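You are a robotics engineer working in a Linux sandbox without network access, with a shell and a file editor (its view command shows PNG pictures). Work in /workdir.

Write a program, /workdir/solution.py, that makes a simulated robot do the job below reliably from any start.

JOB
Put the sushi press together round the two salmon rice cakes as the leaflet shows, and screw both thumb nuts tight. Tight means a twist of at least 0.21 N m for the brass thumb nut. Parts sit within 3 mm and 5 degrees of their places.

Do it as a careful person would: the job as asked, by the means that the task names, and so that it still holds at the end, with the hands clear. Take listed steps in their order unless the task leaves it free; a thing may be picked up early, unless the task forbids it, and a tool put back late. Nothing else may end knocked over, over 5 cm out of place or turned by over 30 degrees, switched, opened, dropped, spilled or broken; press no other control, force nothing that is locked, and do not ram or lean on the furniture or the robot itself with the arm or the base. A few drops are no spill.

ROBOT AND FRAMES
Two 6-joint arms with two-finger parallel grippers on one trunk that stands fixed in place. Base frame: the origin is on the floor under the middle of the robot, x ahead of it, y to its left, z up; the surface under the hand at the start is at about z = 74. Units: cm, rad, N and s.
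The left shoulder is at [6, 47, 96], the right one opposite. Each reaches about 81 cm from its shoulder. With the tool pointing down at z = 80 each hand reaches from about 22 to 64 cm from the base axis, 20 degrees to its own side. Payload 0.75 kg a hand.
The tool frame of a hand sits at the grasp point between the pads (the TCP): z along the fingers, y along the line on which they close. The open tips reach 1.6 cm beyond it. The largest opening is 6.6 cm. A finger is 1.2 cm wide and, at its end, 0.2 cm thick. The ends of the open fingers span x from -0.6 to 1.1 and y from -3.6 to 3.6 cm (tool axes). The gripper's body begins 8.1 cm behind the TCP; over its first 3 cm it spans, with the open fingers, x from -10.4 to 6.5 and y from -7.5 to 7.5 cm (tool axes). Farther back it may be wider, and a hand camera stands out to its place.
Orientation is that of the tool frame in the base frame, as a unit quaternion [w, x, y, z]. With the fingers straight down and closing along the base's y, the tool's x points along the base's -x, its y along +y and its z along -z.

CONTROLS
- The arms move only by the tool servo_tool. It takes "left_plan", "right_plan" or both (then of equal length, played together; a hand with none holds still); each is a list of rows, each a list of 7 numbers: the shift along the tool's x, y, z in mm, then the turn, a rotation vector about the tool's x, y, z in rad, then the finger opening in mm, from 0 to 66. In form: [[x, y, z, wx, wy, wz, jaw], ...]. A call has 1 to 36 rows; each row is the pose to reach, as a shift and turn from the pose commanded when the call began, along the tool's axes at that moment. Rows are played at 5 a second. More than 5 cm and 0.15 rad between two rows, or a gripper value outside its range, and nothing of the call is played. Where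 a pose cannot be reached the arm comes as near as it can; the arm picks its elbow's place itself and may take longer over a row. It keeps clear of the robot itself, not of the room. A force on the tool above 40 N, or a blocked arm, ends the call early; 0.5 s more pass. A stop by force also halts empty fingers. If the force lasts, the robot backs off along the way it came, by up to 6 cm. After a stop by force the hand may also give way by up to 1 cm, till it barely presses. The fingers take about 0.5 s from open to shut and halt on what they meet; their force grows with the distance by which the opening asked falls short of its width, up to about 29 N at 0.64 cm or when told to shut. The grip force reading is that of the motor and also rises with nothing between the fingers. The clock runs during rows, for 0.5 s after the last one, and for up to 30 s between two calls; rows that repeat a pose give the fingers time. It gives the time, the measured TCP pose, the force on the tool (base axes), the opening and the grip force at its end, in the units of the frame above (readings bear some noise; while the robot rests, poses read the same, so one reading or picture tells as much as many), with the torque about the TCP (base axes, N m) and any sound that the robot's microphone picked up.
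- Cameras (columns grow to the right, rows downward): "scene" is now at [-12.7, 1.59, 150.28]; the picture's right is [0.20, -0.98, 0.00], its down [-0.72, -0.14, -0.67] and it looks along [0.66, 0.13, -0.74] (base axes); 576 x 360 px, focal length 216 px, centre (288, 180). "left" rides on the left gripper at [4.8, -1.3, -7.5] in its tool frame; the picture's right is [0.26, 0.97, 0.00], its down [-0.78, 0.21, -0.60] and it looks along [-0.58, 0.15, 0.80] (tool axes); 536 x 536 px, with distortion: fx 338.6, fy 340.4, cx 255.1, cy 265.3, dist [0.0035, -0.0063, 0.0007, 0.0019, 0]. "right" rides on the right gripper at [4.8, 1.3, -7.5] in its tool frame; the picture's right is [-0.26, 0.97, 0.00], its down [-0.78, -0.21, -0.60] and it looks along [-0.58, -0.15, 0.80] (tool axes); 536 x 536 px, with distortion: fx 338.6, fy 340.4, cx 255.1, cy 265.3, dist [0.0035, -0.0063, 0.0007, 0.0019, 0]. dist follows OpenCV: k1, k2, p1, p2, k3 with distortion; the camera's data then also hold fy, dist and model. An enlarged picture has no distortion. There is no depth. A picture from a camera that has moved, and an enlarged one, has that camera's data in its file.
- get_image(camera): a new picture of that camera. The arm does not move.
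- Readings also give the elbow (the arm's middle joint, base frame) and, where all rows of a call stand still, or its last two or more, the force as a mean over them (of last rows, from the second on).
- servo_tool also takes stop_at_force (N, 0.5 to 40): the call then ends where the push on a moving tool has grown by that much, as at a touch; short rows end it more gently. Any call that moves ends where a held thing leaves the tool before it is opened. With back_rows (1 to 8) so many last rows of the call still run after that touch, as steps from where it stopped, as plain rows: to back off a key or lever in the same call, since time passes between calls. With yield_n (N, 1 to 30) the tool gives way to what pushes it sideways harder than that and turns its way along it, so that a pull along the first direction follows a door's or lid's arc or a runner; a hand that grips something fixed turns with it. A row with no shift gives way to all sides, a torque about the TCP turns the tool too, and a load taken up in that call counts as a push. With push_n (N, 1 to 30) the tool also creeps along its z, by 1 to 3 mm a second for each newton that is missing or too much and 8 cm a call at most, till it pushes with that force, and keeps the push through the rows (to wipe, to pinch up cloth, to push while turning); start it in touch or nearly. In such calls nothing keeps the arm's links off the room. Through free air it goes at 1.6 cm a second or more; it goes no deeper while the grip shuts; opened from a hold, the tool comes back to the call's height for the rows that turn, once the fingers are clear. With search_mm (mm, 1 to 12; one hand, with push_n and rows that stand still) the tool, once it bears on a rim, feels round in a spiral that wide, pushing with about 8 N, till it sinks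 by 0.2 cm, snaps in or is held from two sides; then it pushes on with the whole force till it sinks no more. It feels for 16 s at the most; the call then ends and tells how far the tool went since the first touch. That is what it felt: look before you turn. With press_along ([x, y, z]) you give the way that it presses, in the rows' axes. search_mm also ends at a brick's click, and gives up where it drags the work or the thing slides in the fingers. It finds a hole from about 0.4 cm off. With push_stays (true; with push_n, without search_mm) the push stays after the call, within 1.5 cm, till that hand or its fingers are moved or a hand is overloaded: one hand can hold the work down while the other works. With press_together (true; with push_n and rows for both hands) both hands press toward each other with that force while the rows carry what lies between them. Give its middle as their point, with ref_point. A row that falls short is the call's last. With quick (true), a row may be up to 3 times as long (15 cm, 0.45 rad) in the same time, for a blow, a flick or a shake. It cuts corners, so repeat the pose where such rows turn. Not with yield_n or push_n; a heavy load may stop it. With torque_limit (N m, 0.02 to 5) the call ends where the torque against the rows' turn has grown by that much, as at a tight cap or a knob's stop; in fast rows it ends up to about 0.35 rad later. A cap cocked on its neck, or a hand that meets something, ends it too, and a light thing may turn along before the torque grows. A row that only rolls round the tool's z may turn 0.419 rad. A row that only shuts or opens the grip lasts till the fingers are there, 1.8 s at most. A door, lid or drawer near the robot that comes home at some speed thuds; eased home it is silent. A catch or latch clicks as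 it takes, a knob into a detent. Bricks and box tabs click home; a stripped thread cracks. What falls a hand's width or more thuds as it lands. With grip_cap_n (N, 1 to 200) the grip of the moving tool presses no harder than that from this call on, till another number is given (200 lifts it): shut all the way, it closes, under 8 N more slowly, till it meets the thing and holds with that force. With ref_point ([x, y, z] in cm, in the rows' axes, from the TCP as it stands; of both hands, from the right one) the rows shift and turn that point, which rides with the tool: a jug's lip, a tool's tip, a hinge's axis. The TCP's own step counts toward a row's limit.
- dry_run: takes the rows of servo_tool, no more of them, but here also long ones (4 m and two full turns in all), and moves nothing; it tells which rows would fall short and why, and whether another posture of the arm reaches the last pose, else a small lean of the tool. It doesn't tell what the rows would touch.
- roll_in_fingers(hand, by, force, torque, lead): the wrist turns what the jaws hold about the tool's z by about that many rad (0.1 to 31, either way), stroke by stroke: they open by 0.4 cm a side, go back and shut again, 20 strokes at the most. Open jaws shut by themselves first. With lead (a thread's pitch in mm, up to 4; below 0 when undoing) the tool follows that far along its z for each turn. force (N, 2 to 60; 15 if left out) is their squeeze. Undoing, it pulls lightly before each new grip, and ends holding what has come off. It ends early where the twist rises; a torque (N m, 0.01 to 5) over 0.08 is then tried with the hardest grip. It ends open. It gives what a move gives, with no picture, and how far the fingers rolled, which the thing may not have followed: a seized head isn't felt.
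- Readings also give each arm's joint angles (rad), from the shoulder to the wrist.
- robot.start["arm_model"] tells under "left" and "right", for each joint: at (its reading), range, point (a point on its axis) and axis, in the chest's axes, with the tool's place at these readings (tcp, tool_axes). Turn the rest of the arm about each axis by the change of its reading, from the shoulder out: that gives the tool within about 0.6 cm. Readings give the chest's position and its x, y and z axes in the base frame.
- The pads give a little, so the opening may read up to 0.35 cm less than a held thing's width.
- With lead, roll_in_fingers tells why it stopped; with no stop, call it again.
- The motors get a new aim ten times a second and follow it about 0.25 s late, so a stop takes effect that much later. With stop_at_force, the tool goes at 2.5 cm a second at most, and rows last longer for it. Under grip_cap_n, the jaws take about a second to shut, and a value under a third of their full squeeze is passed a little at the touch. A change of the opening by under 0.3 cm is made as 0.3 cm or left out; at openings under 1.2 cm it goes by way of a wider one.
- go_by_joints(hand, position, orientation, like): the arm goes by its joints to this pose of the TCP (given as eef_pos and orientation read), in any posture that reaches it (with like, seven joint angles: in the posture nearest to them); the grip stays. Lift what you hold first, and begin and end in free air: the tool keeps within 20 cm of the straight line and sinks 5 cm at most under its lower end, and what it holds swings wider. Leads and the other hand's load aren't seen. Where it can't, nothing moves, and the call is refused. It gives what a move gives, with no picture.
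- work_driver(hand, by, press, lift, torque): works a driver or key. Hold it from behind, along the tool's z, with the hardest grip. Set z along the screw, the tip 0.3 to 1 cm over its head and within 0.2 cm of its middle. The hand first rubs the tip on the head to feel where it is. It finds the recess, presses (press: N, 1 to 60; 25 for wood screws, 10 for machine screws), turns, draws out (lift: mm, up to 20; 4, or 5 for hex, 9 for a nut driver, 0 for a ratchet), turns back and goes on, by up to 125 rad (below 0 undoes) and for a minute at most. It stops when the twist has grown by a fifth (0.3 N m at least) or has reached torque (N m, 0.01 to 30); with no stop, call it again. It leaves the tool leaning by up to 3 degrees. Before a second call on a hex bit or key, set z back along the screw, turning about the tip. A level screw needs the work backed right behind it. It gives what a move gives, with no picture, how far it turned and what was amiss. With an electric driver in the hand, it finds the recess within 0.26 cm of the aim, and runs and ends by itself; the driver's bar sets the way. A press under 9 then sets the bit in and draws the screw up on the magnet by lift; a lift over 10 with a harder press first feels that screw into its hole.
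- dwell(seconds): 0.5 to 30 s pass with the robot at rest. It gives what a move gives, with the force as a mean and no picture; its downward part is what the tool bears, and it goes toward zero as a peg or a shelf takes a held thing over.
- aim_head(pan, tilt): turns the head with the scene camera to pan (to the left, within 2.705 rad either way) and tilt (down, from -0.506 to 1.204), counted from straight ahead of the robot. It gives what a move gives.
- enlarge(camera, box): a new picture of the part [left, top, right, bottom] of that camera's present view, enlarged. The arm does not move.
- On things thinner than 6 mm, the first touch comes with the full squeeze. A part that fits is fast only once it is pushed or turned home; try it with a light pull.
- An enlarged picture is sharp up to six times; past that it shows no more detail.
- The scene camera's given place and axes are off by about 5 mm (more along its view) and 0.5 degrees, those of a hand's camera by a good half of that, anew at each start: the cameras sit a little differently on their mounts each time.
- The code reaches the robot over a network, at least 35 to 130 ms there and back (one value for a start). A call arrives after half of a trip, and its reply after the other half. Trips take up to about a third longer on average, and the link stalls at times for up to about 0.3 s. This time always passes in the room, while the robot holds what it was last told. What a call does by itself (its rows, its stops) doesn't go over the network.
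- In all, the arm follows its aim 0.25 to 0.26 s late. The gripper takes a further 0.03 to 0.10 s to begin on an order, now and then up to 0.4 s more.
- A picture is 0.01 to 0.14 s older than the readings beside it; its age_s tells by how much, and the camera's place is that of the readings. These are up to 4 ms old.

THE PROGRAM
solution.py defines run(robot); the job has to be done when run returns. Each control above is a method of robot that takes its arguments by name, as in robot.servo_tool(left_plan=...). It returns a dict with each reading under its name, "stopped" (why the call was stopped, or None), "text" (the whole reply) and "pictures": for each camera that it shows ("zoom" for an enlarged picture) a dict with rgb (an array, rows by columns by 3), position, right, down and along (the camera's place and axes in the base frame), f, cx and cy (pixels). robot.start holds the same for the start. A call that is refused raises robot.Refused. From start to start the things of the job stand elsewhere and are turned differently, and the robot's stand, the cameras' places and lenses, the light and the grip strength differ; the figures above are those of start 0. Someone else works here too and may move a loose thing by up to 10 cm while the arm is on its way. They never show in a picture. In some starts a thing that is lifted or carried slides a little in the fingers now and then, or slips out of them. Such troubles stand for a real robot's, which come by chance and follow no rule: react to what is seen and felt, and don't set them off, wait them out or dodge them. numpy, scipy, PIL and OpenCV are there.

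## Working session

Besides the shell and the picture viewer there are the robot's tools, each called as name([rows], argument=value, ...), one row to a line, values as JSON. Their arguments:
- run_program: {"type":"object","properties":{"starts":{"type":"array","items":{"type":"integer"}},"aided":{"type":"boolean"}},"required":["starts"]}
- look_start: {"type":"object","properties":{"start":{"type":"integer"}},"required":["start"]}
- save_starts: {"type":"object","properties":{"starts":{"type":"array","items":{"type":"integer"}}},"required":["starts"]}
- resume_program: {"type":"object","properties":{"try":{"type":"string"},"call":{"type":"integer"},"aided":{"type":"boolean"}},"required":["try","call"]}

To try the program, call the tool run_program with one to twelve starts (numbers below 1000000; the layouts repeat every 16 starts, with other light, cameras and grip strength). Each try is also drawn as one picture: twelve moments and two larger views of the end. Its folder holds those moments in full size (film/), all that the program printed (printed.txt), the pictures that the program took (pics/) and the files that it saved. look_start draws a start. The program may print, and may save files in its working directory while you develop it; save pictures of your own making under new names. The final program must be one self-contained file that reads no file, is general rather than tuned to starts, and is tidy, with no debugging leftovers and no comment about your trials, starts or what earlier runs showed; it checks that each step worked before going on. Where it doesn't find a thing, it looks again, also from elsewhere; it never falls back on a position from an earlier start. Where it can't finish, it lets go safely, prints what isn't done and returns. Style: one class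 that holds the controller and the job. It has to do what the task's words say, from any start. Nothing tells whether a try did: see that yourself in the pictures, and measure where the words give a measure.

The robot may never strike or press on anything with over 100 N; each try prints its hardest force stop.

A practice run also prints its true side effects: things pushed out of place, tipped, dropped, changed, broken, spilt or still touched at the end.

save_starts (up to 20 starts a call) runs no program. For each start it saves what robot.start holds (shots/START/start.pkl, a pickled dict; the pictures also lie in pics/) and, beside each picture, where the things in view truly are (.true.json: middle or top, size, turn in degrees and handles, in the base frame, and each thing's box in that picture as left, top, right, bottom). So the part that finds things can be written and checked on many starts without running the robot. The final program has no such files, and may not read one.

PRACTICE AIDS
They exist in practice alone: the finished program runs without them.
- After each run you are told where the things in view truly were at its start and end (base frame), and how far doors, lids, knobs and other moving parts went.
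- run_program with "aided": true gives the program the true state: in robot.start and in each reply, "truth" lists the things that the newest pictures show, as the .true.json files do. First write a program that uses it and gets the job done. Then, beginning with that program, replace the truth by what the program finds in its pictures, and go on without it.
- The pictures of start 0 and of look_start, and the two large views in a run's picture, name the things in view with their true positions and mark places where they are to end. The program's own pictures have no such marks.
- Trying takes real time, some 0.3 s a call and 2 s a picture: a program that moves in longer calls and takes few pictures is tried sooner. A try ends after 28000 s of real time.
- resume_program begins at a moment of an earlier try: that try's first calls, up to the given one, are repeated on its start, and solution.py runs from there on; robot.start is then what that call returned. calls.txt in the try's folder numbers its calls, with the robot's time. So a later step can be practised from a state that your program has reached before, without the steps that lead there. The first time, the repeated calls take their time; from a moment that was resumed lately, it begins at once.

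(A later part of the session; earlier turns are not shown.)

```bash
cd /workdir/dev; sed -n 14,52p p2_see.py; cat p3_find.py p4_arm.py
```

```text
    (BLACK, (0.01, 0.0, -1.2), (0.05, 0.045, 0.27), (-0.4, 0.0, 0.0)),
    (PAPER, (0.03, -0.01, 0.38), (0.03, 0.03, 0.11), (-0.5, 0.0, 0.0)),
]
# The colours in which each material may show.
LOOKS = {m: [m] for m in range(STEEL)} | {GREY: [GREY, PAPER], STEEL: [GREY, PAPER, BLACK], RICE: [GREY, PAPER]}


def colour_features(rgb, white):
    logs = np.log(rgb / np.float32(white) + np.float32(0.04))
    return np.stack([logs[..., 0] - logs[..., 1], logs[..., 2] - logs[..., 1], logs.mean(axis=-1)], axis=-1)


def colour_odds(rgb, white):
    """How well each pixel suits each material, from 0 to 1."""
    features = np.ascontiguousarray(colour_features(rgb, white).reshape(-1, 3).T)
    odds = np.zeros((STEEL, features.shape[1]), np.float32)
    for colour, mean, spread, (a, b, c) in COLOURS:
        covariance = np.outer(spread, spread) * [[1, a, b], [a, 1, c], [b, c, 1]]
        whiten = np.linalg.inv(np.linalg.cholesky(covariance)).astype(np.float32)
        off = whiten @ (features - np.float32(mean)[:, None])
        odds[colour] += np.linalg.det(whiten) * (1 + np.sum(off * off, axis=0) / 8) ** -5.5
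    odds /= odds.sum(axis=0) + 1e-5
    return np.array([odds[LOOKS[m]].sum(axis=0) for m in range(len(LOOKS))]).reshape(-1, *rgb.shape[:2])


def nearest_rotation(columns):
    u, _, vt = np.linalg.svd(np.array(columns).T)
    return u @ vt


def camera_pose(picture):
    return pose(picture["position"], nearest_rotation([picture["right"], picture["down"], picture["along"]]))


def new_view(picture, camera):
    """A picture freed of distortion. camera.T is where it is believed to have been taken from."""
    K = np.array([[picture["f"], 0, picture["cx"]], [0, picture.get("fy", picture["f"]), picture["cy"]], [0, 0, 1]])
    rgb = picture["rgb"].astype(np.float32)
    if np.any(picture.get("dist", 0)):
from p2_see import *  # DEV
# ---------------------------------------------------------------- finding things

WANTED = {"leaflet": 1, "base": 1, "bar": 1, "cake": 2, "platter": 1, "block": 2, "long board": 2, "short board": 3, "nut": 2}


def resting_pose(shape, R, level=TABLE_Z):
    """The pose of a model turned by R, with its middle over the origin and its lowest point on the level."""
    middle = R @ shape.middle
    return pose((-middle[0], -middle[1], level - np.min(shape.skin @ R[2])), R)


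def silhouette(view, things, corner=(0, 0), size=None):
    """The material that the things show in each pixel of a window, and -1 elsewhere."""
    picture = np.full(tuple(view.size if size is None else size)[::-1], -1, np.int16)
    solids = [(carry(thing.T, solid.corners), solid.material) for thing in things for solid in thing.model.solids]
    for corners, material in sorted(solids, key=lambda solid: solid[0][:, 2].max()):
        outline = cv2.convexHull(np.rint((project(view, corners)[0] - corner) * 16).astype(np.int32))
        cv2.fillConvexPoly(picture, outline, int(material), cv2.LINE_8, 4)
    return picture


def on_work_area(points):
    return (points[..., 0] > TABLE_FRONT) & (points[..., 0] < 88) & (np.abs(points[..., 1] - 5) < 58)


def reduced(view, factor):
    odds = view.odds[:, factor // 2::factor, factor // 2::factor]
    return Record(camera=view.camera, focal=view.focal / factor, centre=(view.centre - factor // 2) / factor,
                  size=np.array(odds.shape[:0:-1]), odds=odds)


def likely_places(view, name, rest, known, count):
    """Poses of a thing, resting as given, whose silhouettes suit the colours that the known things leave over."""
    shape = MODELS[name]
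    view = reduced(view, 1 + int(shape.reach / 8))
    colours = [m for m in dict.fromkeys(shape.materials) if m < STEEL]
    covered = silhouette(view, known)
    spare = {m: view.odds[m] * (1 - cv2.dilate(np.uint8(covered == m), np.ones((3, 3), np.uint8))) for m in colours}
    rows, columns = np.nonzero(spare[colours[-1]] > 0.6)
    level = carry(rest, shape.middle)[2]
    spots, cell = on_level(view, np.c_[columns, rows], level), max(8.0, 0.8 * shape.reach)
    cells, sizes = np.unique(np.rint(spots[on_work_area(spots), :2] / cell), axis=0, return_counts=True)
    margin = 200
    inner = {m: np.pad(np.maximum(spare[m], np.float32(0.4) * (covered >= 0)), margin) for m in colours}
    outer = np.pad(sum(spare.values()), margin)
    yaws = np.arange(0, (shape.symmetry if rest[2, 2] > 0.9 else 2 * np.pi) + 1e-3, min(0.2, 0.9 / shape.reach))
    places = []
    for x, y in cells[sizes > 8] * cell:
        centre, depth = project(view, np.array([x, y, level]))
        half, slack = (int(size * view.focal[0] / depth) + 4 for size in (shape.reach, 0.55 * cell))
        corner = np.rint(centre).astype(int) - half
        left, top = corner - slack + margin
        window = np.s_[top:top + 2 * (half + slack) + 1, left:left + 2 * (half + slack) + 1]
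        if min(left, top) < 0 or outer[window].shape != (2 * (half + slack) + 1,) * 2:
            continue
        for yaw in yaws:
            T = flat_pose(x, y, yaw, 0) @ rest
            drawn = silhouette(view, [new_thing(name, T)], corner, (2 * half + 1,) * 2)
            rim = np.float32(cv2.dilate(np.uint8(drawn >= 0), np.ones((7, 7), np.uint8)) & (drawn < 0))
            score = sum(cv2.matchTemplate(inner[m][window], np.float32(drawn == m), cv2.TM_CCORR) for m in colours)
            score /= max(1, np.isin(drawn, colours).sum())
            score -= 0.5 * cv2.matchTemplate(outer[window], rim, cv2.TM_CCORR) / rim.sum()
            _, best, _, at = cv2.minMaxLoc(score)
            spot = on_level(view, centre + at - slack, level)
            if best > 0.42 and on_work_area(spot):
                places.append((best, shifted(T, spot - (x, y, level))))
    chosen = []
    for _, T in sorted(places, key=lambda place: -place[0]):
        if len(chosen) < count and all(mismatch(shape, T, other) > 2 for other in chosen):
            chosen.append(T)
    return chosen


def like_poses(shape, T):
    """The poses in which a thing looks the same as at T."""
    return [T @ flat_pose(0, 0, yaw, 0) for yaw in np.arange(0, 6.2, shape.symmetry or np.pi / 12)]


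def nearest_like(shape, goal, T):
    """Of the poses that look like the goal, the one nearest to T."""
    R = goal[:3, :3].T @ T[:3, :3]
    yaw = np.arctan2(R[1, 0] - R[0, 1], R[0, 0] + R[1, 1])
    return goal @ flat_pose(0, 0, yaw - wrap(yaw, shape.symmetry) if shape.symmetry else yaw, 0)


def mismatch(shape, T, goal):
    """How far the farthest point of a thing at T is from where it would be at the goal."""
    return np.linalg.norm(carry(T, shape.skin) - carry(nearest_like(shape, goal, T), shape.skin), axis=1).max()


def colour_share(view, thing, things):
    """How well the pixels in which the thing should show suit its colours."""
    rows, columns = np.nonzero(silhouette(view, [thing])[::2, ::2] >= 0)
    pixels, eye = 2 * np.c_[columns, rows], view.camera.T[:3, 3]
    targets = eye + rays(view, pixels)
    reach, material = first_hit(eye, targets, [thing], 0.08)
    shown = (reach < first_hit(eye, targets, without(things, thing))[0]) & (material < STEEL)
    return odds_at(view, material[shown], pixels[shown]).mean() if shown.any() else 0.0


def overlaps(thing, others):
    return bool(others) and gap_between(bulk([thing]), np.eye(4), bulk(others), 1, False) < -0.4


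def find(name, rests, views, known, count):
    """Up to count things of this kind that show in the views (the first is the widest) besides the known ones."""
    found = []
    while len(found) < count:
        tried = []
        for rest in rests:
            for T in likely_places(views[0], name, rest, known + found, 4):
                thing = new_thing(name, T)
                things = known + found + [thing]
                fit(views, [thing], things, [freedom([thing], middle_of(thing), on_table(1.0, 0.2))], (8, 5, 3))
                if thing.seen > 10 and not overlaps(thing, known + found):
                    tried.append((thing.support * colour_share(views[0], thing, things), thing))
        merit, thing = max(tried, key=lambda entry: entry[0], default=(0, None))
        DEBUG.append((name, [round(float(m), 2) for m, _ in tried]))  # DEV
        if merit < 0.5:
            break
        found.append(thing)
    return found


DEBUG = []  # DEV
from p3_find import *  # DEV
# ---------------------------------------------------------------- arms

HANDS = ("left", "right")
JOINTS = [0, 1, 3, 4, 5, 6]
ARM_LINK, WRIST_TO_TOOL, FARTHEST = 30.3, 20.0, 59.3


def new_arm(start, hand):
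    """An arm's six moving joints, and what is believed about it.

    .error holds the offsets of the joint readings and a remaining step of the tool; .doubt is its covariance.
    """
    description, chest = start["arm_model"][hand], np.array(start["chest position"])
    at, limits, points, axes = (np.array(description[key], float)[JOINTS] for key in ("at", "range", "point", "axis"))
    return Record(name=hand, side=1 if hand == "left" else -1, at=at, limits=limits, points=points + chest, axes=unit(axes),
                  tool=pose(description["tcp"] + chest, nearest_rotation(description["tool_axes"])),
                  shoulder=points[1] + chest, q=at, command=None, jaw=FULL_OPENING, width=FULL_OPENING, error=np.zeros(12),
                  doubt=np.diag(np.square([0.012, 0.015, 0.025, 0.035, 0.035, 0.05, 0.6, 0.6, 0.2, 0.003, 0.003, 0.003])),
                  mount=inverse(pose_in(start, hand)) @ camera_pose(start["pictures"][hand]), load=None, hold=None)


def pose_in(reply, hand):
    return pose(reply[hand + "_eef_pos"], Rotation.from_quat(np.roll(reply[hand + "_orientation"], -1)).as_matrix())


def forward(arm, q):
    """The tool's pose at these joint angles, and its Jacobian (shift, then turn)."""
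    R, p, axes, points = np.eye(3), np.zeros(3), np.empty((6, 3)), np.empty((6, 3))
    for j in range(6):
        axes[j], points[j] = R @ arm.axes[j], R @ arm.points[j] + p
        R = R @ turn(arm.axes[j] * (q[j] - arm.at[j]))
        p = points[j] - R @ arm.points[j]
    T = pose(p, R) @ arm.tool
    return T, np.c_[np.cross(axes, T[:3, 3] - points), axes].T


def joints_for(arm, T, q):
    """Joint angles near q that put the tool at T, and how far (cm) they miss it."""
    scale = np.array([1, 1, 1, 20, 20, 20.0])
    for _ in range(30):
        reached, J = forward(arm, q)
        miss = difference(T, reached) * scale
        if length(miss) < 0.003:
            break
        J = J * scale[:, None]
        step = np.linalg.solve(J.T @ J + 0.3 * np.eye(6), J.T @ miss)
        q = np.clip(q + step / max(1.0, np.abs(step).max() / 0.4), *arm.limits.T)
    return q, length(miss)


def posture_for(arm, T):
    """The joint angles for T with the elbow up and the wrist bent forward, or None."""
    line = wrist_of(T) - arm.shoulder
    q, miss = joints_for(arm, T, np.array([np.arctan2(line[1], line[0]), 0, 1.8, 0, 1.2, 0]))
    return q if miss < 0.1 and q[4] > 0.1 else None


def tool_of(arm):
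    """Where the tool is believed to be in truth."""
    return nudged(forward(arm, arm.q + arm.error[:6])[0], arm.error[6:])


def readings_for(arm, T, q):
    """The joint readings near q at which the tool is truly at T."""
    true, miss = joints_for(arm, nudged(T, -arm.error[6:]), q + arm.error[:6])
    return true - arm.error[:6], miss


def roll_of(arm):
    """How far the wrist is rolled anticlockwise, seen from behind the tool."""
    return arm.side * arm.q[5]


def friction_band(arm, q):
    """Middle and half width of the band in which each joint comes to rest, counted from its command."""
    beyond = length((wrist_of(forward(arm, q)[0]) - arm.shoulder)[:2]) - 45
    return (np.array([0, 17.5 + 0.33 * beyond, 6, 0, 0, 0]) / 1000, np.array([2.5, 11.5 + 0.15 * beyond, 5.5, 1, 1.5, 1]) / 1000)


def error_gain(arm):
    return np.hstack([forward(arm, arm.q + arm.error[:6])[1], np.eye(6)])


def add_doubt(arm, shift, swing):
    arm.doubt[6:, 6:] += covariance_of([shift] * 3 + [swing] * 3)


def hand_freedom(arm, bodies):
    gain = error_gain(arm)
    return freedom(bodies, tool_of(arm)[:3, 3], gain @ arm.doubt @ gain.T)


def learn_from(arm, free):
    """Shares out what a fit found about the tool's pose among the arm's errors."""
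    share = arm.doubt @ error_gain(arm).T @ np.linalg.inv(free.covariance)
    arm.error = arm.error + share @ free.total
    arm.doubt = arm.doubt - share @ (free.covariance - free.remaining) @ share.T
    add_doubt(arm, 0.04, 0.002)


def wrist_of(T):
    return T[..., :3, 3] - WRIST_TO_TOOL * T[..., :3, 2]


def strain(arm, T, headroom=0.0):
    """A cost for stretching and twisting to the tool poses T; infinite where they are out of reach."""
    line = wrist_of(T) - arm.shoulder
    distance = np.linalg.norm(line, axis=-1)
    stretch = np.maximum(distance, np.linalg.norm(line + Z * headroom, axis=-1))
    across = unit(np.cross(Z, line))
    sag = np.sqrt(np.maximum(ARM_LINK ** 2 - distance ** 2 / 4, 0))[..., None]
    forearm = unit(line / 2 - sag * np.cross(unit(line), across))
    bend = np.arccos(np.clip(np.sum(forearm * T[..., :3, 2], axis=-1), -1, 1))
    hinge = unit(np.cross(forearm, T[..., :3, 2]))
    roll, twist = (np.arccos(np.clip(np.sum(hinge * axis, axis=-1), -1, 1)) for axis in (across, T[..., :3, 1]))
    cost = (np.maximum(stretch - 53, 0) / 3.5) ** 2 + (twist / 1.7) ** 4 + (roll / 1.3) ** 4 + (np.maximum(0.6 - bend, 0) / 0.2) ** 2
    possible = (stretch < FARTHEST) & (np.linalg.norm(line[..., :2], axis=-1) > 17)
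    return np.where(possible & (twist < 2.6) & (roll < 2.0) & (bend > 0.2) & (bend < 2.05), cost, np.inf)


def within_reach(arm, T):
    """T, drawn level toward the shoulder as far as the arm's length demands."""
    line = wrist_of(T) - arm.shoulder
    spare = np.sqrt((FARTHEST - 0.3) ** 2 - line[2] ** 2) - length(line[:2])
    return shifted(T, min(spare, 0) * unit(line * [1, 1, 0]))


def arm_things(arm):
    return gripper_things(tool_of(arm), arm.width)
```

```bash
cd /workdir/dev; cat p5_plan.py; cat devjob.py; cat nt.sh rep.sh res.sh
```

```text
from p4_arm import *  # DEV
# ---------------------------------------------------------------- planning

PAD, TURNING_PAD = np.array([0.37, 0, 1.25]), np.array([0.26, 0, 1.25])
LOOK_BACK = 9.0


def new_seat(name, x, y, z, yaw, top, drop=0.0):
    """Where a part belongs on the base, the level at which it first meets something, and how far it is left to drop."""
    return Record(name=name, local=pose((x, y, z), turn(Z * yaw)), entry=top - z, drop=drop, costs=None)


BOARD_TOP = GROOVE_FLOOR + LONG_HEIGHT
SEATS = ([new_seat("long board", 0, y, GROOVE_FLOOR, 0, BASE_TOP) for y in (GROOVE_Y, -GROOVE_Y)]
         + [new_seat("cake", x, 0, BASE_TOP, 0, BOARD_TOP) for x in (-LEAF_X, LEAF_X)]
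         + [new_seat("short board", x, 0, BASE_TOP, np.pi / 2, BOARD_TOP, 0.6) for x in (0, SLOT_X, -SLOT_X)]
         + [new_seat("block", x, 0, BASE_TOP + CAKE_HEIGHT, 0, BOARD_TOP, 0.3) for x in (-LEAF_X, LEAF_X)]
         + [new_seat("bar", 0, 0, POST_SHOULDER, 0, STUD_TOP)]
         + [new_seat("nut", x, 0, NUT_SEAT + THREAD_LENGTH, 0, STUD_TOP, 0.25) for x in (POST_X, -POST_X)])
# How far a seated part may shift along and turn about its own axes.
PLAY = {"long board": (0.08, 0.04, 0.04, 0.05, 0.004, 0.004), "cake": (0.12, 0.12, 0.05, 0.01, 0.01, 0.03),
        "short board": (0.05, 0.08, 0.1, 0.02, 0.02, 0.015), "block": (0.08, 0.08, 0.1, 0.02, 0.02, 0.02),
        "bar": (0.05, 0.05, 0.05, 0.01, 0.005, 0.005), "nut": (0.04, 0.04, 0.1, 0.01, 0.01, 0.001)}


def tool_pose(point, heading, tilt=0.0, pad=PAD):
    """The tool with its pads at the point, closing across the heading and leaning back from it by tilt."""
    R = turn(Z * heading) @ turn(-Y * tilt) @ np.diag([-1.0, 1, -1])
    return pose(point - R @ pad, R)


def parked(arm):
    return tool_pose(np.array([26, 52 * arm.side, 101]), 0)


def new_grips(width, spots, headings, tilts, tilt_cost=1.0, pad=PAD):
    """Ways to hold a thing, in its own frame. A spot is (along the heading, height, cost)."""
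    return [Record(T=tool_pose(np.array([along * np.cos(heading), along * np.sin(heading), height]), heading, tilt, pad),
                   width=width, cost=cost + tilt_cost * (tilt / 0.45) ** 2)
            for along, height, cost in spots for heading in headings for tilt in tilts]


def headings(count):
    return np.arange(count) * 2 * np.pi / count


TILTS = np.arange(-0.3, 0.8, 0.1)
GRIPS = {
    "long board": new_grips(BOARD_THICKNESS, [(0, 1.85, 0), (-2.2, 3.1, 0.6), (2.2, 3.1, 0.8)], headings(2), TILTS),
    "short board": new_grips(BOARD_THICKNESS, [(0, 3.2, 0), (-1.4, 3.2, 0.6), (-2.8, 3.2, 2)], headings(2), TILTS),
    "cake": new_grips(CAKE_SIDE, [(0, 1.7, 0), (0.5, 1.9, 0.5)], headings(4), TILTS),
    "block": new_grips(2 * KNOB_RADIUS, [(0, 2.3, 0)], headings(12), TILTS[3:]),
    "bar": new_grips(BAR_WIDTH, [(0, 0.8, 0), (-1.5, 0.8, 1)], headings(2), TILTS),
    "nut": new_grips(2 * NUT_RADIUS, [(0, 0.9, 0)], headings(24), np.arange(0, 0.95, 0.1), 0.5),
}
TURNING_GRIPS = new_grips(2 * NUT_RADIUS, [(0, 0.8, 0)], headings(24), [0.0], pad=TURNING_PAD)
POST_GRIPS = new_grips(2 * POST_RADIUS, [(0, 5.5, 0)], headings(24), np.arange(0.4, 0.85, 0.1), 0.3)


def grips_for(seat):
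    return TURNING_GRIPS if seat.name == "nut" else GRIPS[seat.name]


def grip_strains(arm, grips, poses, headroom):
    """For each pose of a thing (rows) and each grip on it (columns), the cost to the arm."""
    return strain(arm, np.asarray(poses)[:, None] @ np.array([grip.T for grip in grips]), headroom)


def grip_costs(grips):
    return np.array([grip.cost for grip in grips])


def open_width(grip):
    return min(grip.width + 1.8, FULL_OPENING)


def gripper_bulk(opening):
    return bulk(gripper_things(np.eye(4), opening))


def tightness(gap, wanted):
    """A cost for passing closer than wanted; infinite for touching."""
    return np.inf if gap < 0.1 else 4 * max(0, 1 - gap / wanted) ** 2


def best_way(arms, thing, goals, extra, grips, others, headroom, drop=0.0):
    """The cheapest arm, grip and goal for moving a thing, or None. extra is a cost for each goal."""
    costs = np.array([grip_strains(arm, grips, [thing.T], 3.0) + grip_strains(arm, grips, goals, headroom)
                      + grip_costs(grips) + np.reshape(extra, (-1, 1)) for arm in arms])
    fixed, best, taking = bulk(others), None, {}
    opened, eased = gripper_bulk(open_width(grips[0])), gripper_bulk(grips[0].width + 0.5)
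    for index in np.argsort(costs, axis=None)[:400]:
        a, g, k = np.unravel_index(index, costs.shape)
        cost = costs[a, g, k]
        if cost >= (best.cost if best else np.inf):
            break
        if k not in taking:
            T = thing.T @ grips[k].T
            taking[k] = tightness(min(gap_between(opened, T @ pose(-Z * back), fixed, 1.0, False) for back in (0, 2, 4)), 1.0)
            taking[k] += tightness(carry(T, opened.points)[:, 2].min() - TABLE_Z, 0.3)
        cost += taking[k]
        if cost < (best.cost if best else np.inf):
            cost += tightness(gap_between(eased, shifted(goals[g] @ grips[k].T, Z * drop), fixed, 0.7, False), 0.7)
        if cost < (best.cost if best else np.inf):
            best = Record(cost=cost, arm=arms[a], grip=grips[k], goal=goals[g], thing=thing)
    return best


def free_spots(name, others, room, yaws):
    """Upright poses on the table that leave room round a thing."""
    fixed, body = bulk(others), bulk([new_thing(name, np.eye(4))])
    spots = [flat_pose(x, y, yaw) for x in np.arange(28, 60, 4.0) for y in np.arange(-48, 57, 4.0) for yaw in yaws]
    return [T for T in spots if np.all(carry(T, body.points)[:, :2] > (TABLE_FRONT + 3, -46))
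            and gap_between(body, T, fixed, room, False) >= room]


def seat_costs(seat):
    """The cost of each grip (columns) in each of a seat's like poses (rows), with the earlier parts in place."""
    if seat.costs is None:
        earlier = SEATS[:[other is seat for other in SEATS].index(True)]
        fixed = bulk([new_thing("base", np.eye(4))] + [new_thing(other.name, other.local) for other in earlier])
        grips = grips_for(seat)
        eased = gripper_bulk(grips[0].width + 0.5)
        seat.costs = np.array([[grip.cost + tightness(gap_between(eased, shifted(T @ grip.T, Z * seat.drop), fixed, 0.7, False), 0.7)
                                for grip in grips] for T in like_poses(MODELS[seat.name], seat.local)])
    return seat.costs


def onward_costs(arms, seat, station, spots):
    """For each spot, the least cost of taking a part from there to its seat, with the base at the station."""
    grips, goals = grips_for(seat), like_poses(MODELS[seat.name], station @ seat.local)
    return np.min([(grip_strains(arm, grips, spots, 3.0)
                    + (grip_strains(arm, grips, goals, seat.entry + 2.5) + seat_costs(seat)).min(axis=0)).min(axis=1)
                   for arm in arms], axis=0)


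def station_costs(arms, stations, seats, parts):
    """How hard it is to fill the seats with the base at each of these poses. The next seat counts most."""
    total = 0
    for seat in seats:
        usable = np.flatnonzero(np.isfinite(seat_costs(seat)[0]))
        grips, side = [grips_for(seat)[k] for k in usable], sum(part.T[1, 3] for part in parts if part.name == seat.name)
        handover = {"cake": 30, "bar": 0, "nut": 0}.get(seat.name, 5)
        costs = [(grip_strains(arm, grips, stations @ seat.local, seat.entry + 2.5) + seat_costs(seat)[0, usable]).min(axis=1)
                 + handover * (side * arm.side < 0) for arm in arms]
        total = total + np.minimum(np.min(costs, axis=0), 100 if seat is seats[0] else 18)
    return total


def plate_gaps(path, thing):
    """How near the base's plate is to a thing at each pose of a path."""
    local = (carry(thing.T, thing.model.skin) - path[:, None, :3, 3]) @ path[:, :3, :3]
    return np.max(np.abs(local[..., :2]) - MODELS["base"].high[:2], axis=2).min(axis=1)


def slide_to(start, station, others):
    """The cheapest way to slide the base to the station: its path, and the parts that have to be moved first."""
    whole, slides = difference(station, start), []
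    for across, swing in ((0.5, 0.5), (0, 0), (1, 1), (1, 0), (0, 1)):
        path = np.array([start] + line_of_poses([start, nudged(start, whole * [0.5, across, 0, 0, 0, swing]), station], 1.0, 0.05))
        gaps = [plate_gaps(path, thing) for thing in others]
        blockers = [thing for thing, gap in zip(others, gaps) if gap[-1] < 1.8 or gap.min() < min(1.2, gap[0] - 0.3)]
        cost = sum(np.inf if thing.name in ("cake", "platter", "leaflet") else 6 for thing in blockers)
        slides.append(Record(path=list(path), blockers=blockers, cost=cost))
    return min(slides, key=lambda slide: slide.cost)


def best_slide(arms, base, seats, others):
    """The slide to a station where the hands reach the seats so much better that it is worth it, or None."""
    square = yaw_of(base.T) - wrap(yaw_of(base.T) + np.pi / 2, np.pi)
    stations = np.array([flat_pose(x, y, square + lean) for x in np.arange(32, 50, 2.0) for y in np.arange(-8, 15, 1.0)
                         for lean in np.arange(-0.6, 0.7, 0.2)])
    costs = station_costs(arms, stations, seats, others) + 0.1 * np.linalg.norm(stations[:, :2, 3] - base.T[:2, 3], axis=1)
    least, best = station_costs(arms, base.T[None], seats, others)[0] - 12, None
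    immovable = [thing for thing in others if thing.name in ("platter", "leaflet")]
    for i in np.argsort(costs):
        if costs[i] >= least:
            break
        if (carry(stations[i], base.model.skin)[:, 0].min() > TABLE_FRONT + 2.5
                and all(plate_gaps(stations[i][None], thing)[0] > 1.8 for thing in immovable)):
            slide = slide_to(base.T, stations[i], others)
            if costs[i] + slide.cost < least:
                least, best = costs[i] + slide.cost, slide
    return best


def route(arm, start, end, mover, fixed, margin=2.2):
    """Waypoints for the tool: up, across by the joints at the lowest height that is clear, and down."""
    lowest, best = max(start[2, 3], end[2, 3]), (-np.inf, None)
    for level in np.arange(lowest, max(lowest + 1, 106), 2.0):
        up, down = (within_reach(arm, shifted(T, Z * (level - T[2, 3]))) for T in (start, end))
        postures = [posture_for(arm, T) for T in (up, down)]
        if any(q is None for q in postures):
            continue
        count = 2 + int(max(length(difference(up, down)[:3]) / 5, np.abs(postures[1] - postures[0]).max() / 0.19))
        across = [forward(arm, q)[0] for q in np.linspace(*postures, count)]
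        gap = min(gap_between(mover, T, fixed, margin) for T in line_of_poses(across, 2.0))
        best = max(best, (gap, across), key=lambda entry: entry[0])
        if gap >= margin:
            break
    return [*best[1], end] if best[0] > 0.3 else []


def watching_poses(arm, target):
    """Tool poses from which the arm's camera sees the target above its fingers."""
    sight = unit([-0.22, 0, 0.975])
    for azimuth, tilt in product(np.radians([45, 60, 75, 90, 105, 120]), (0.5, 0.7, 0.9)):
        yield tool_pose(target, arm.side * -azimuth, tilt, arm.mount[:3, 3] + 33 * sight)


def information(view, part, things):
    """How much the part's edges in a view would tell about its pose."""
    edges = visible_edges(view, [part], things, 1.0)
    gain = pixel_gain(edges, [part], freedom([part], middle_of(part), None), edges.normal)[edges.outline]
    return gain.T @ gain
"""development wrapper: logs calls, fits and notes; snapshots each look for offline replay"""
import re,sys,os,time,traceback,pickle,copy,io
sys.path.insert(0,'/workdir/dev')
import p6_job, p3_find, dbg
from p6_job import *
p6_job.MOST_TROUBLES=4
np.set_printoptions(linewidth=200,precision=2,suppress=True)
IDS={id(m):('m',n) for n,m in MODELS.items()}|{id(x):('s',i) for i,x in enumerate(SEATS)}
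class Pk(pickle.Pickler):
    def persistent_id(s,o): return IDS.get(id(o))
class Un(pickle.Unpickler):
    def persistent_load(s,p): return MODELS[p[1]] if p[0]=='m' else SEATS[p[1]]
def dumps(o):
    b=io.BytesIO(); Pk(b).dump(o); return b.getvalue()
def loads(b): return Un(io.BytesIO(b)).load()
def pack(p): return {**p,'rgb':cv2.imencode('.png',p['rgb'],[cv2.IMWRITE_PNG_COMPRESSION,1])[1]}
def unpack(p): return {**p,'rgb':cv2.imdecode(p['rgb'],1)}
OWN=('robot','odd','part','f','n','t0','rt','steps','tc','truth','last_fit','pics','out','feed')
class Dev(SushiPressJob):
    verbose=True; out='ov'; feed=None
    def __init__(s,robot):
        s.f=open('notes.txt','w'); os.makedirs('ov',exist_ok=True); os.makedirs('snap',exist_ok=True); s.setup()
        pickle.dump({k:v for k,v in robot.start.items()},open('start.pkl','wb'))
        super().__init__(robot)
    def setup(s):
        s.odd=set(); s.n=0; s.t0=time.time(); s.rt=0; s.steps=[]; s.tc=0; s.truth=None; s.pics=[]
        def fit_(views,subjects,things,freedoms,*a):
            m=p3_find.fit(views,subjects,things,freedoms,*a); s.last_fit=(views,m,freedoms); return m
        p6_job.fit=fit_
    def note(s,*a):
        print(f'[{s.n} t={s.rt:.0f} w={time.time()-s.t0:.0f}]',*[round(float(x),3) if isinstance(x,(float,np.floating)) else x for x in a],file=s.f,flush=True)
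    def call(s,control,**k):
        if s.feed is not None:
            if control not in('get_image','enlarge'): raise KeyboardInterrupt('replay wants to move')
            return {'pictures':{n:unpack(p) for n,p in s.feed.pop(0).items()}}
        t=time.time()
        try: r=super().call(control,**k)
        except s.robot.Refused as e: s.n+=1; s.note('REFUSED',control,e); raise
        s.tc+=time.time()-t; s.n+=1; s.rt=r.get('time',s.rt)
        if control in('get_image','enlarge'): s.pics.append(r['pictures'])
        if r.get('truth'): s.truth=r['truth']
        if r.get('truth'): s.track_truth(r['truth'])
        text=' | '.join(l for l in r['text'].split('\n') if not l.startswith(('left_','right_','chest','head','time','truth')))
        key=re.sub(r'[-0-9.]+','#',text)
        if control not in('get_image','enlarge') and (key not in s.odd or r.get('stopped') or 'sound' in text or 'heard' in text or 'command' in text): s.odd.add(key); s.note('TEXT',control,text[:600])
        return r
    def track_truth(s,truth):
        for t in truth:
            if t['tilt']>20 and (t['name'],round(t['tilt']/20)) not in s.odd: s.odd.add((t['name'],round(t['tilt']/20))); s.note('TILTED',t['name'],t['centre'],t['yaw'],t['tilt'])
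    def follow(s,arms,paths,wound=False,**k):
        before=[tool_of(a) for a in arms]
        super().follow(arms,paths,wound,**k)
        for a,p,b in zip(arms,paths,before):
            s.steps.append((s.n,a.name,len(p),wound,difference(p[-1],b),difference(tool_of(a),p[-1]),a.q.copy(),a.q-joints_for(a,a.command,a.q)[0],a.wrench))
            if s.verbose: s.note('   mv',a.name[0],len(p),'want',difference(p[-1],b)[:3],'err',difference(tool_of(a),p[-1])[:3],np.degrees(difference(tool_of(a),p[-1])[3:]).round(1),'F',a.wrench[:3].round(0))
    def overlay(s,tag):
        views,m,fr=s.last_fit
        ims=[dbg.overlay(v,None,m) for v in views]
        ims=[cv2.resize(i,None,fx=536/i.shape[0],fy=536/i.shape[0],interpolation=cv2.INTER_AREA) if i.shape[0]>536 else i for i in ims]
        cv2.imwrite(f'{s.out}/{s.n:04d}_{tag}.jpg',np.hstack([np.pad(i,((0,536-i.shape[0]),(0,0),(0,0))) for i in ims])[...,::-1])
    def state(s): return {k:v for k,v in vars(s).items() if k not in OWN}
    def snapped(s,name,a,k):
        b=dumps((s.state(),name,a,k)); s.pics=[]
        try: return getattr(SushiPressJob,name)(s,*a,**k)
        finally:
            if s.feed is None: pickle.dump((b,[{n:pack(p) for n,p in d.items()} for d in s.pics],s.truth,dumps(s.state())),open(f'snap/{s.n}.pkl','wb'))
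    def look(s,arm,part=None,*a,**k):
        r=s.snapped('look',(arm,part,*a),k); s.overlay('look')
        fr=s.last_fit[2]; f=lambda x:(x.total[:3],np.degrees(x.total[3:]).round(1))
        s.note('look',arm.name[0],'hand',*f(fr[0]),*(('part',*f([x for x in fr if x.bodies[0] is part][-1]),round(part.support,2),int(part.seen)) if part is not None else ()),
               *(('obs',*f(fr[1])) if k.get('helpers') else ()),' '.join(f'{t.name[:2]}{t.support:.1f}' for t in s.things if t.seen>10 and t.support<0.75))
        return r
    def scan(s,*a,**k):
        r=s.snapped('scan',a,k); s.overlay('scan')
        s.note('scan',len(s.things),' '.join(f'{t.name[:2]}{t.support:.2f}' for t in s.things if t.support<0.85),p3_find.DEBUG if s.things and len(p3_find.DEBUG)<8 else ''); p3_find.DEBUG.clear()
        return r
    def load_state(s,run,n):
        "the state after snapshot n of that run"
        vars(s).update(loads(pickle.load(open(f'/workdir/runs/{run}/snap/{n}.pkl','rb'))[3]))
        s.n=n
        for t in s.things: t.model=MODELS[t.name]
    def set_jaw(s,arm,o,**k):
        super().set_jaw(arm,o,**k)
        if o==0: s.note('grip',arm.name,arm.width)
for name in 'take put_down fit_part slide_base screw_down line_up lower free_hand'.split():
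    def wrap_(name=name):
        orig=getattr(SushiPressJob,name)
        def f(s,*a,**k):
            s.note('>>',name,*[getattr(x,'name',x if isinstance(x,float) else '') for x in a]); return orig(s,*a,**k)
        setattr(Dev,name,f)
    wrap_()
def replay(run,n,quiet=False):
    b,pics,truth,after=pickle.load(open(f'/workdir/runs/{run}/snap/{n}.pkl','rb')); st,name,a,k=loads(b)
    j=Dev.__new__(Dev); j.f=io.StringIO() if quiet else sys.stdout; j.setup(); vars(j).update(st); j.feed=pics; j.n=n; j.out='/tmp/ov'; os.makedirs(j.out,exist_ok=True)
    j.robot=Record(start=pickle.load(open(f'/workdir/runs/{run}/start.pkl','rb'))); j.truth=truth
    j.part=a[1] if len(a)>1 else None
    getattr(j,name)(*a,**k); return j
def run(robot,script=None):
    j=Dev(robot)
    try: (script or Dev.run)(j)
    except BaseException as e:
        j.note('EXC',traceback.format_exc()); print('EXC',repr(e))
    finally:
        j.note('end'); pickle.dump(j.steps,open('steps.pkl','wb'))
def resume(run_,n,then=lambda j:j.work()):
    def script(j): j.load_state(run_,n); then(j)
    def go(robot):
        robot.start=pickle.load(open(f'/workdir/runs/{run_}/start.pkl','rb')); run(robot,script)
    return go
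if __name__=='__main__':
    import glob
    r=glob.glob(f'/workdir/runs/{int(sys.argv[1]):03d}_*')[0].split('/')[-1]
    for n in sys.argv[2:]: replay(r,int(n))
#!/bin/bash
# nt.sh RUNDIRPREFIX [pattern]: notes without moves
cat /workdir/runs/$1*/notes.txt | grep -v "${2:-   mv\|>> lower\|>> take\|>> line_up\|^  }" | sed 's/ t=[0-9]* w=[0-9]*//; s/np.float64//g; s/  */ /g; s/\([0-9]\.[0-9][0-9]\)[0-9][0-9]*/\1/g' | cut -c1-190
#!/bin/bash
# rep.sh NNN: summary of each try of a run
for d in /workdir/runs/$1*; do echo "== $(basename $d) $(tail -1 $d/notes.txt) $(tail -1 $d/printed.txt | cut -c1-80)"; grep "TROUBLE\|TILTED\|TEXT\|EXC\|REFUSED\|Error" $d/notes.txt | grep -v "TEXT [a-z_]* \(left\|right\) joints allow[^|]*\(|[^|]*joints allow[^|]*\)\?$" | sed 's/ t=[0-9]* w=[0-9]*//; s/| \(left\|right\) joints allow[^|]*//g' | cut -c1-${2:-230}; done
#!/bin/bash
# res.sh RUN N : solution.py resumes from snapshot N of RUN;  res.sh : plain dev run
if [ -z "$1" ]; then printf "import sys; sys.path.insert(0,'/workdir/dev')\nfrom devjob import run\n" > /workdir/solution.py
else printf "import sys; sys.path.insert(0,'/workdir/dev')\nimport devjob\ndef run(robot): devjob.resume('$1',$2)(robot)\n" > /workdir/solution.py; fi
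```

```bash
cd /workdir/dev; sed -n 1,300p p6_job.py
```

```text
from p5_plan import *  # DEV
# ---------------------------------------------------------------- the job

SURVEY_AREAS = [(22, 84, -45, 58), (22, 80, 8, 58), (24, 72, -18, 28), (22, 80, -42, -2)]
CAKE_GRIP, SPINNING_GRIP, FULL_GRIP = 2.5, 8, 200
STROKE, NUT_TORQUE = 1.5 * np.pi, 0.31
MOST_TROUBLES = 14
# How far a held part may have shifted along and turned about the tool's axes since it was last seen.
STEADY, SHAKEN = (0.08, 0.04, 0.08, 0.01, 0.02, 0.01), (0.12, 0.05, 0.15, 0.015, 0.04, 0.015)
CARRIED = (0.3, 0.1, 0.3, 0.04, 0.1, 0.05)
# The same for a thing that is not held, in its own axes.
MOVED, DROPPED_IN, ON_STUD = (0.6, 0.6, 0, 0, 0, 0.08), (0.15, 0.15, 0.25, 0.03, 0.03, 0.03), (0.06, 0.06, 0.15, 0.005, 0.005, 0.001)


class SushiPressJob:
    def __init__(self, robot):
        self.robot = robot
        self.arms = [new_arm(robot.start, hand) for hand in HANDS]
        self.head = Record(T=None, white=None)
        self.things = []
        self.take_readings(robot.start)

    # ------------------------------------------------------------ moving

    def call(self, control, **arguments):
        reply = getattr(self.robot, control)(**arguments)
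        if "left_eef_pos" in reply:
            self.take_readings(reply)
        return reply

    def take_readings(self, reply):
        for arm in self.arms:
            before = forward(arm, arm.q)[0]
            T = pose_in(reply, arm.name)
            arm.q = joints_for(arm, T, np.array(reply[arm.name + "_joint angles"])[JOINTS])[0]
            arm.width = reply[arm.name + "_width"]
            arm.wrench = np.r_[reply[arm.name + "_ft_force"], reply[arm.name + "_ft_torque"]]
            step = difference(T, before)
            travel = np.sqrt(length(step[:3]) + 15 * length(step[3:]))
            add_doubt(arm, 0.03 * travel, 0.001 * travel)
            if arm.load is not None:
                arm.load.T = tool_of(arm) @ arm.hold

    @staticmethod
    def commands_for(arm, path, wound):
        """Poses to command so that the tool, which trails by its joints' friction, follows the path."""
        q = arm.q
        lag = q - joints_for(arm, arm.command, q)[0]
        commands = []
        for T in path:
            middle, half = friction_band(arm, q)
            if not wound:
                lag = np.clip(lag, middle - half - 0.002, middle + half + 0.002)
            aim, miss = readings_for(arm, T, q)
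            if miss > 1.5:
                raise RuntimeError(f"the {arm.name} hand cannot reach")
            edge = middle - np.sign(aim - q) * half
            wanted = np.where(aim > q, np.minimum(lag, edge), np.maximum(lag, edge))
            lag, q = lag + np.clip(np.abs(aim - q) / 0.002, 0, 1) * (wanted - lag), aim
            commands.append(forward(arm, q - lag)[0])
        return commands

    def send(self, arms, commands, **options):
        """Plays lists of commanded poses, one list an arm and all of one length."""
        rows, previous = [], [arm.command for arm in arms]
        for poses in zip(*commands):
            steps = [difference(T, before) for T, before in zip(poses, previous)]
            count = 1 + int(max(max(length(step[:3]) / 4.5, length(step[3:]) / 0.14) for step in steps))
            rows += [[nudged(T, step * (i + 1) / count) for T, step in zip(previous, steps)] for i in range(count)]
            previous = poses
        for first in range(0, len(rows), 36):
            plans = {}
            for i, arm in enumerate(arms):
                relative = [inverse(arm.command) @ row[i] for row in rows[first:first + 36]]
                plans[arm.name + "_plan"] = [[*map(float, 10 * T[:3, 3]), *map(float, rotvec_of(T)), 10.0 * arm.jaw]
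                                             for T in relative]
            reply = self.call("servo_tool", **plans, **options)
            for arm, T in zip(arms, rows[first:first + 36][-1]):
                arm.command = T
                if reply["stopped"] or f"{arm.name} hand out of reach" in reply["text"]:
                    arm.command = forward(arm, arm.q - friction_band(arm, arm.q)[0] * (not reply["stopped"]))[0]
            if reply["stopped"]:
                raise RuntimeError(reply["stopped"])

    def follow(self, arms, paths, wound=False):
        count = max(map(len, paths))
        self.send(arms, [self.commands_for(arm, path + path[-1:] * (count - len(path)), wound) for arm, path in zip(arms, paths)])

    def move(self, arm, *waypoints, step=2.0):
        self.follow([arm], [line_of_poses([tool_of(arm), *waypoints], step) + [waypoints[-1]]])

    def settle(self, arm, T, tolerance=0.06, slack=0.0):
        """Corrects the tool until it reads within tolerance of T. Its height may be off by slack more."""
        for _ in range(7):
            now = tool_of(arm)
            aim = shifted(T, Z * np.clip(now[2, 3] - T[2, 3], -slack, slack))
            off = difference(aim, now)
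            if max(length(off[:3]), 8 * length(off[3:])) < tolerance:
                return True
            self.follow([arm], [line_of_poses([now, aim], 1.0)], wound=True)
        return False

    def set_jaw(self, arm, opening, **options):
        arm.jaw = min(opening, FULL_OPENING)
        self.send([arm], [[arm.command] * 4], **options)

    def other(self, arm):
        return without(self.arms, arm)[0]

    def moving_bulk(self, arm):
        load = [] if arm.load is None else [new_thing(arm.load.name, arm.hold)]
        return bulk(gripper_things(np.eye(4), arm.width if load else max(arm.width, arm.jaw)) + load)

    def travel(self, arm, T, margin=2.2):
        fixed = bulk(without(self.things, arm.load) + arm_things(self.other(arm)))
        waypoints = route(arm, tool_of(arm), T, self.moving_bulk(arm), fixed, margin)
        if not waypoints:
            raise RuntimeError(f"the {arm.name} hand has no clear way")
        self.move(arm, *waypoints, step=3.0 if arm.load is None else 2.0)

    def park(self, arm):
        if length(difference(parked(arm), tool_of(arm))[:3]) > 5:
            self.travel(arm, parked(arm))
            self.go_to_park(arm)

    def go_to_park(self, arm):
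        """Goes by the joints, through free air only. After that the commanded pose is known exactly."""
        T = parked(arm)
        self.call("go_by_joints", hand=arm.name, position=T[:3, 3].tolist(), like=np.insert(posture_for(arm, T), 2, 0).tolist(),
                  orientation=np.roll(Rotation.from_matrix(T[:3, :3]).as_quat(), 1).tolist())
        arm.command = T

    def lower(self, arm, T, firmness=0.55, step=0.3):
        """Goes down to T in small corrected steps, and gives the height that is left where something stops it.

        The arm is a spring of about 5 N a cm: it gives up when its command has run ahead by firmness (cm).
        """
        pressed = 0.0
        while pressed < firmness:
            left = tool_of(arm)[2, 3] - T[2, 3]
            if left < 0.06:
                break
            self.follow([arm], [[shifted(T, Z * max(0, left - step))]], wound=True)
            progress = left - tool_of(arm)[2, 3] + T[2, 3]
            pressed = max(0.0, pressed + np.clip(left, 0.2, step) - progress)
        return tool_of(arm)[2, 3] - T[2, 3]

    # ------------------------------------------------------------ looking

    def lens(self, name, camera):
        """A view that only serves to tell where things would show."""
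        return new_view(self.robot.start["pictures"][name], camera)

    def picture(self, owner, camera, things, target=None):
        """A view from the head or an arm; with target points, enlarged round them."""
        name = getattr(owner, "name", "scene")
        if target is None:
            picture = self.call("get_image", camera=name)["pictures"][name]
        else:
            lens = self.lens(name, camera)
            pixels = project(lens, target)[0]
            half = np.maximum(np.ptp(pixels, axis=0) / 2, lens.size / 12)
            middle = np.clip((pixels.min(axis=0) + pixels.max(axis=0)) / 2, lens.size / 12, lens.size * 11 / 12)
            box = np.r_[np.maximum(middle - half, 0), np.minimum(middle + half, lens.size)]
            picture = self.call("enlarge", camera=name, box=[int(value) for value in box])["pictures"]["zoom"]
        view = new_view(picture, camera)
        owner.white = table_white(view, things, owner.white)
        view.odds = colour_odds(view.rgb, owner.white)
        return view

    def calibrate_mount(self, arm):
        """Finds where the hand's camera truly sits, from the fingertips in its picture."""
        arm.white = None
        T = tool_of(arm)
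        camera, fingers = Record(T=T @ arm.mount), arm_things(arm)[:2]
        view = self.picture(arm, camera, fingers)
        free = freedom([camera], camera.T[:3, 3], covariance_of([0.2, 0.2, 0.45, 0.005, 0.005, 0.005], camera.T[:3, :3]))
        align_coarsely([view], fingers, fingers, free)
        fit([view], fingers, fingers, [free], (12, 8, 5, 4))
        if min(finger.support for finger in fingers) > 0.6:
            arm.mount = inverse(T) @ camera.T

    @property
    def base(self):
        return next(thing for thing in self.things if thing.name == "base")

    def riders(self):
        return [thing for thing in self.things if thing.seat is not None]

    def loose(self):
        return [thing for thing in self.things if thing.seat is None and thing.name != "base"]

    def group_of(self, thing):
        return [thing] + (self.riders() if thing.name == "base" else [])

    def table_freedoms(self, subjects, shift, swing):
        return [freedom(self.group_of(thing), middle_of(thing), on_table(shift, swing)) for thing in subjects if thing.seat is None]

    def rider_freedoms(self, subjects):
        """Lets each seated part use the play that it has in its seat."""
        freedoms = []
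        for thing in subjects:
            if thing.seat is not None:
                home = self.home_of(thing, thing.seat)
                freedoms.append(freedom([thing], home[:3, 3], covariance_of(PLAY[thing.name], home[:3, :3])))
                freedoms[-1].total = difference(thing.T, home)
        return freedoms

    def home_of(self, thing, seat):
        return nearest_like(thing.model, shifted(self.base.T @ seat.local, -Z * thing.sunk), thing.T)

    def survey(self):
        for arm in self.arms:
            self.park(arm)
        self.scan()

    def scan(self):
        """Finds all things with the head camera."""
        views = [self.picture(self.head, self.head, self.things, np.array(list(product(area[:2], area[2:], (TABLE_Z, 82)))))
                 for area in SURVEY_AREAS]
        first = not self.things
        if not first:
            fit(views, self.things, self.things, self.table_freedoms(self.things, 0.5, 0.05))
            if self.base.support < 0.7:
                track(views, self.group_of(self.base), self.things, middle_of(self.base), on_table(1.5, 0.08))
                fit(views, self.things, self.things, self.table_freedoms(self.things, 0.5, 0.05))
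            self.things = [thing for thing in self.things if thing.support > 0.65 or thing.seat is not None]
        for name, count in WANTED.items():
            missing = count - sum(thing.name == name for thing in self.things)
            levels = [TABLE_Z + 0.8] if name == "cake" else [TABLE_Z]
            self.things += find(name, [resting_pose(MODELS[name], np.eye(3), level) for level in levels], views, self.things, missing)
        if first:
            head = freedom([self.head], self.head.T[:3, 3], covariance_of([0.6] * 3 + [0.009] * 3))
            fit(views, self.things, self.things, [head] + self.table_freedoms(self.things, 1.0, 0.1), (5, 3, 3))

    def look(self, arm, part=None, spread=None, helpers=False):
        """Fits the arm's error and the things near to what its camera sees; with helpers, the other cameras too.

        part may be off by spread: along the tool's axes if it is held, else along its own.
        """
        if arm.load is not None and arm.load.name == "cake":
            arm.load.model = cake_model(np.where(np.abs(arm.hold[1, :2]) > 0.7, arm.width, CAKE_SIDE))
        arms = [arm, self.other(arm)] if helpers else [arm]
        hands = {a.name: arm_things(a) for a in self.arms}
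        everything = self.things + hands["left"] + hands["right"]
        target = None if part is None else middle_of(part) + max(part.model.reach + 3, 6) * np.r_[np.eye(3), -np.eye(3)]
        views, hand_freedoms = [], []
        for a in arms:
            camera = Record(T=tool_of(a) @ a.mount)
            views.append(self.picture(a, camera, everything, None if a is arm else target))
            hand_freedoms.append(hand_freedom(a, [camera] + hands[a.name] + [a.load] * (a.load is not None)))
        subjects = [thing for thing in self.things if length(middle_of(thing) - tool_of(arm)[:3, 3]) < 35]
        standing = without(subjects, part)
        for view, free in zip(views, hand_freedoms):
            if np.trace(free.covariance[:3, :3]) > 0.15 ** 2:
                align_coarsely([view], standing, everything, free)
        if helpers:
            views.append(self.picture(self.head, self.head, everything, target))
        freedoms = hand_freedoms + self.table_freedoms(standing, 0.15, 0.015)
        if part is not None:
            fit(views, standing, everything, freedoms, (9, 5))
            if helpers and self.base.support < 0.7:
                track(views, self.group_of(self.base), everything, middle_of(self.base), on_table(0.5, 0.03))
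            held = part is arm.load
            freedoms.append(track(views, [part], everything, carry(tool_of(arm), PAD) if held else middle_of(part),
                                  covariance_of(spread, (tool_of(arm) if held else part.T)[:3, :3])))
        fit(views, subjects, everything, freedoms + self.rider_freedoms(standing))
        for a, free in zip(arms, hand_freedoms):
            learn_from(a, free)
        if arm.load is not None:
            arm.hold = inverse(tool_of(arm)) @ arm.load.T

    def watch_from_aside(self, arm, part, keep_clear=()):
        """Brings the arm to where its camera sees most of the part."""
        worker, arm.jaw = arm_things(self.other(arm)), FULL_OPENING
        things, mover, places = self.things + worker, gripper_bulk(FULL_OPENING), []
        fixed = bulk(things + list(keep_clear))
        known = information(self.lens("scene", self.head), part, things) + np.diag([10, 10, 10, 200, 200, 200])
        for T in watching_poses(arm, middle_of(part) - Z):
            if gap_between(mover, T, fixed, 4) >= 4 and np.isfinite(strain(arm, T)):
                doubt = np.diag(np.linalg.inv(known + information(self.lens(arm.name, Record(T=T @ arm.mount)), part, things)))
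                places.append((np.log(doubt @ np.repeat([1, part.model.reach ** 2 / 4], 3)) + 0.2 * strain(arm, T), T))
        for _, T in sorted(places, key=lambda place: place[0]):
            if route(arm, tool_of(arm), T, mover, fixed, 3.5):
                return self.travel(arm, T, 3.5)
        raise RuntimeError("no place to watch from")

    # ------------------------------------------------------------ handling

    def approach(self, arm, thing, grip):
        """Brings the open fingers before the thing, looking at it twice on the way."""
        arm.jaw = FULL_OPENING
        self.travel(arm, within_reach(arm, thing.T @ grip @ pose((1.5, 0, -LOOK_BACK))))
        for back in (4.0, None):
            self.look(arm)
            if thing.support < 0.7 and thing.name != "base":
                self.look(arm, thing, MOVED)
            if thing.support < 0.55 or thing.seen < 10:
                raise RuntimeError(f"the {thing.name} is not where it was")
            if back:
```

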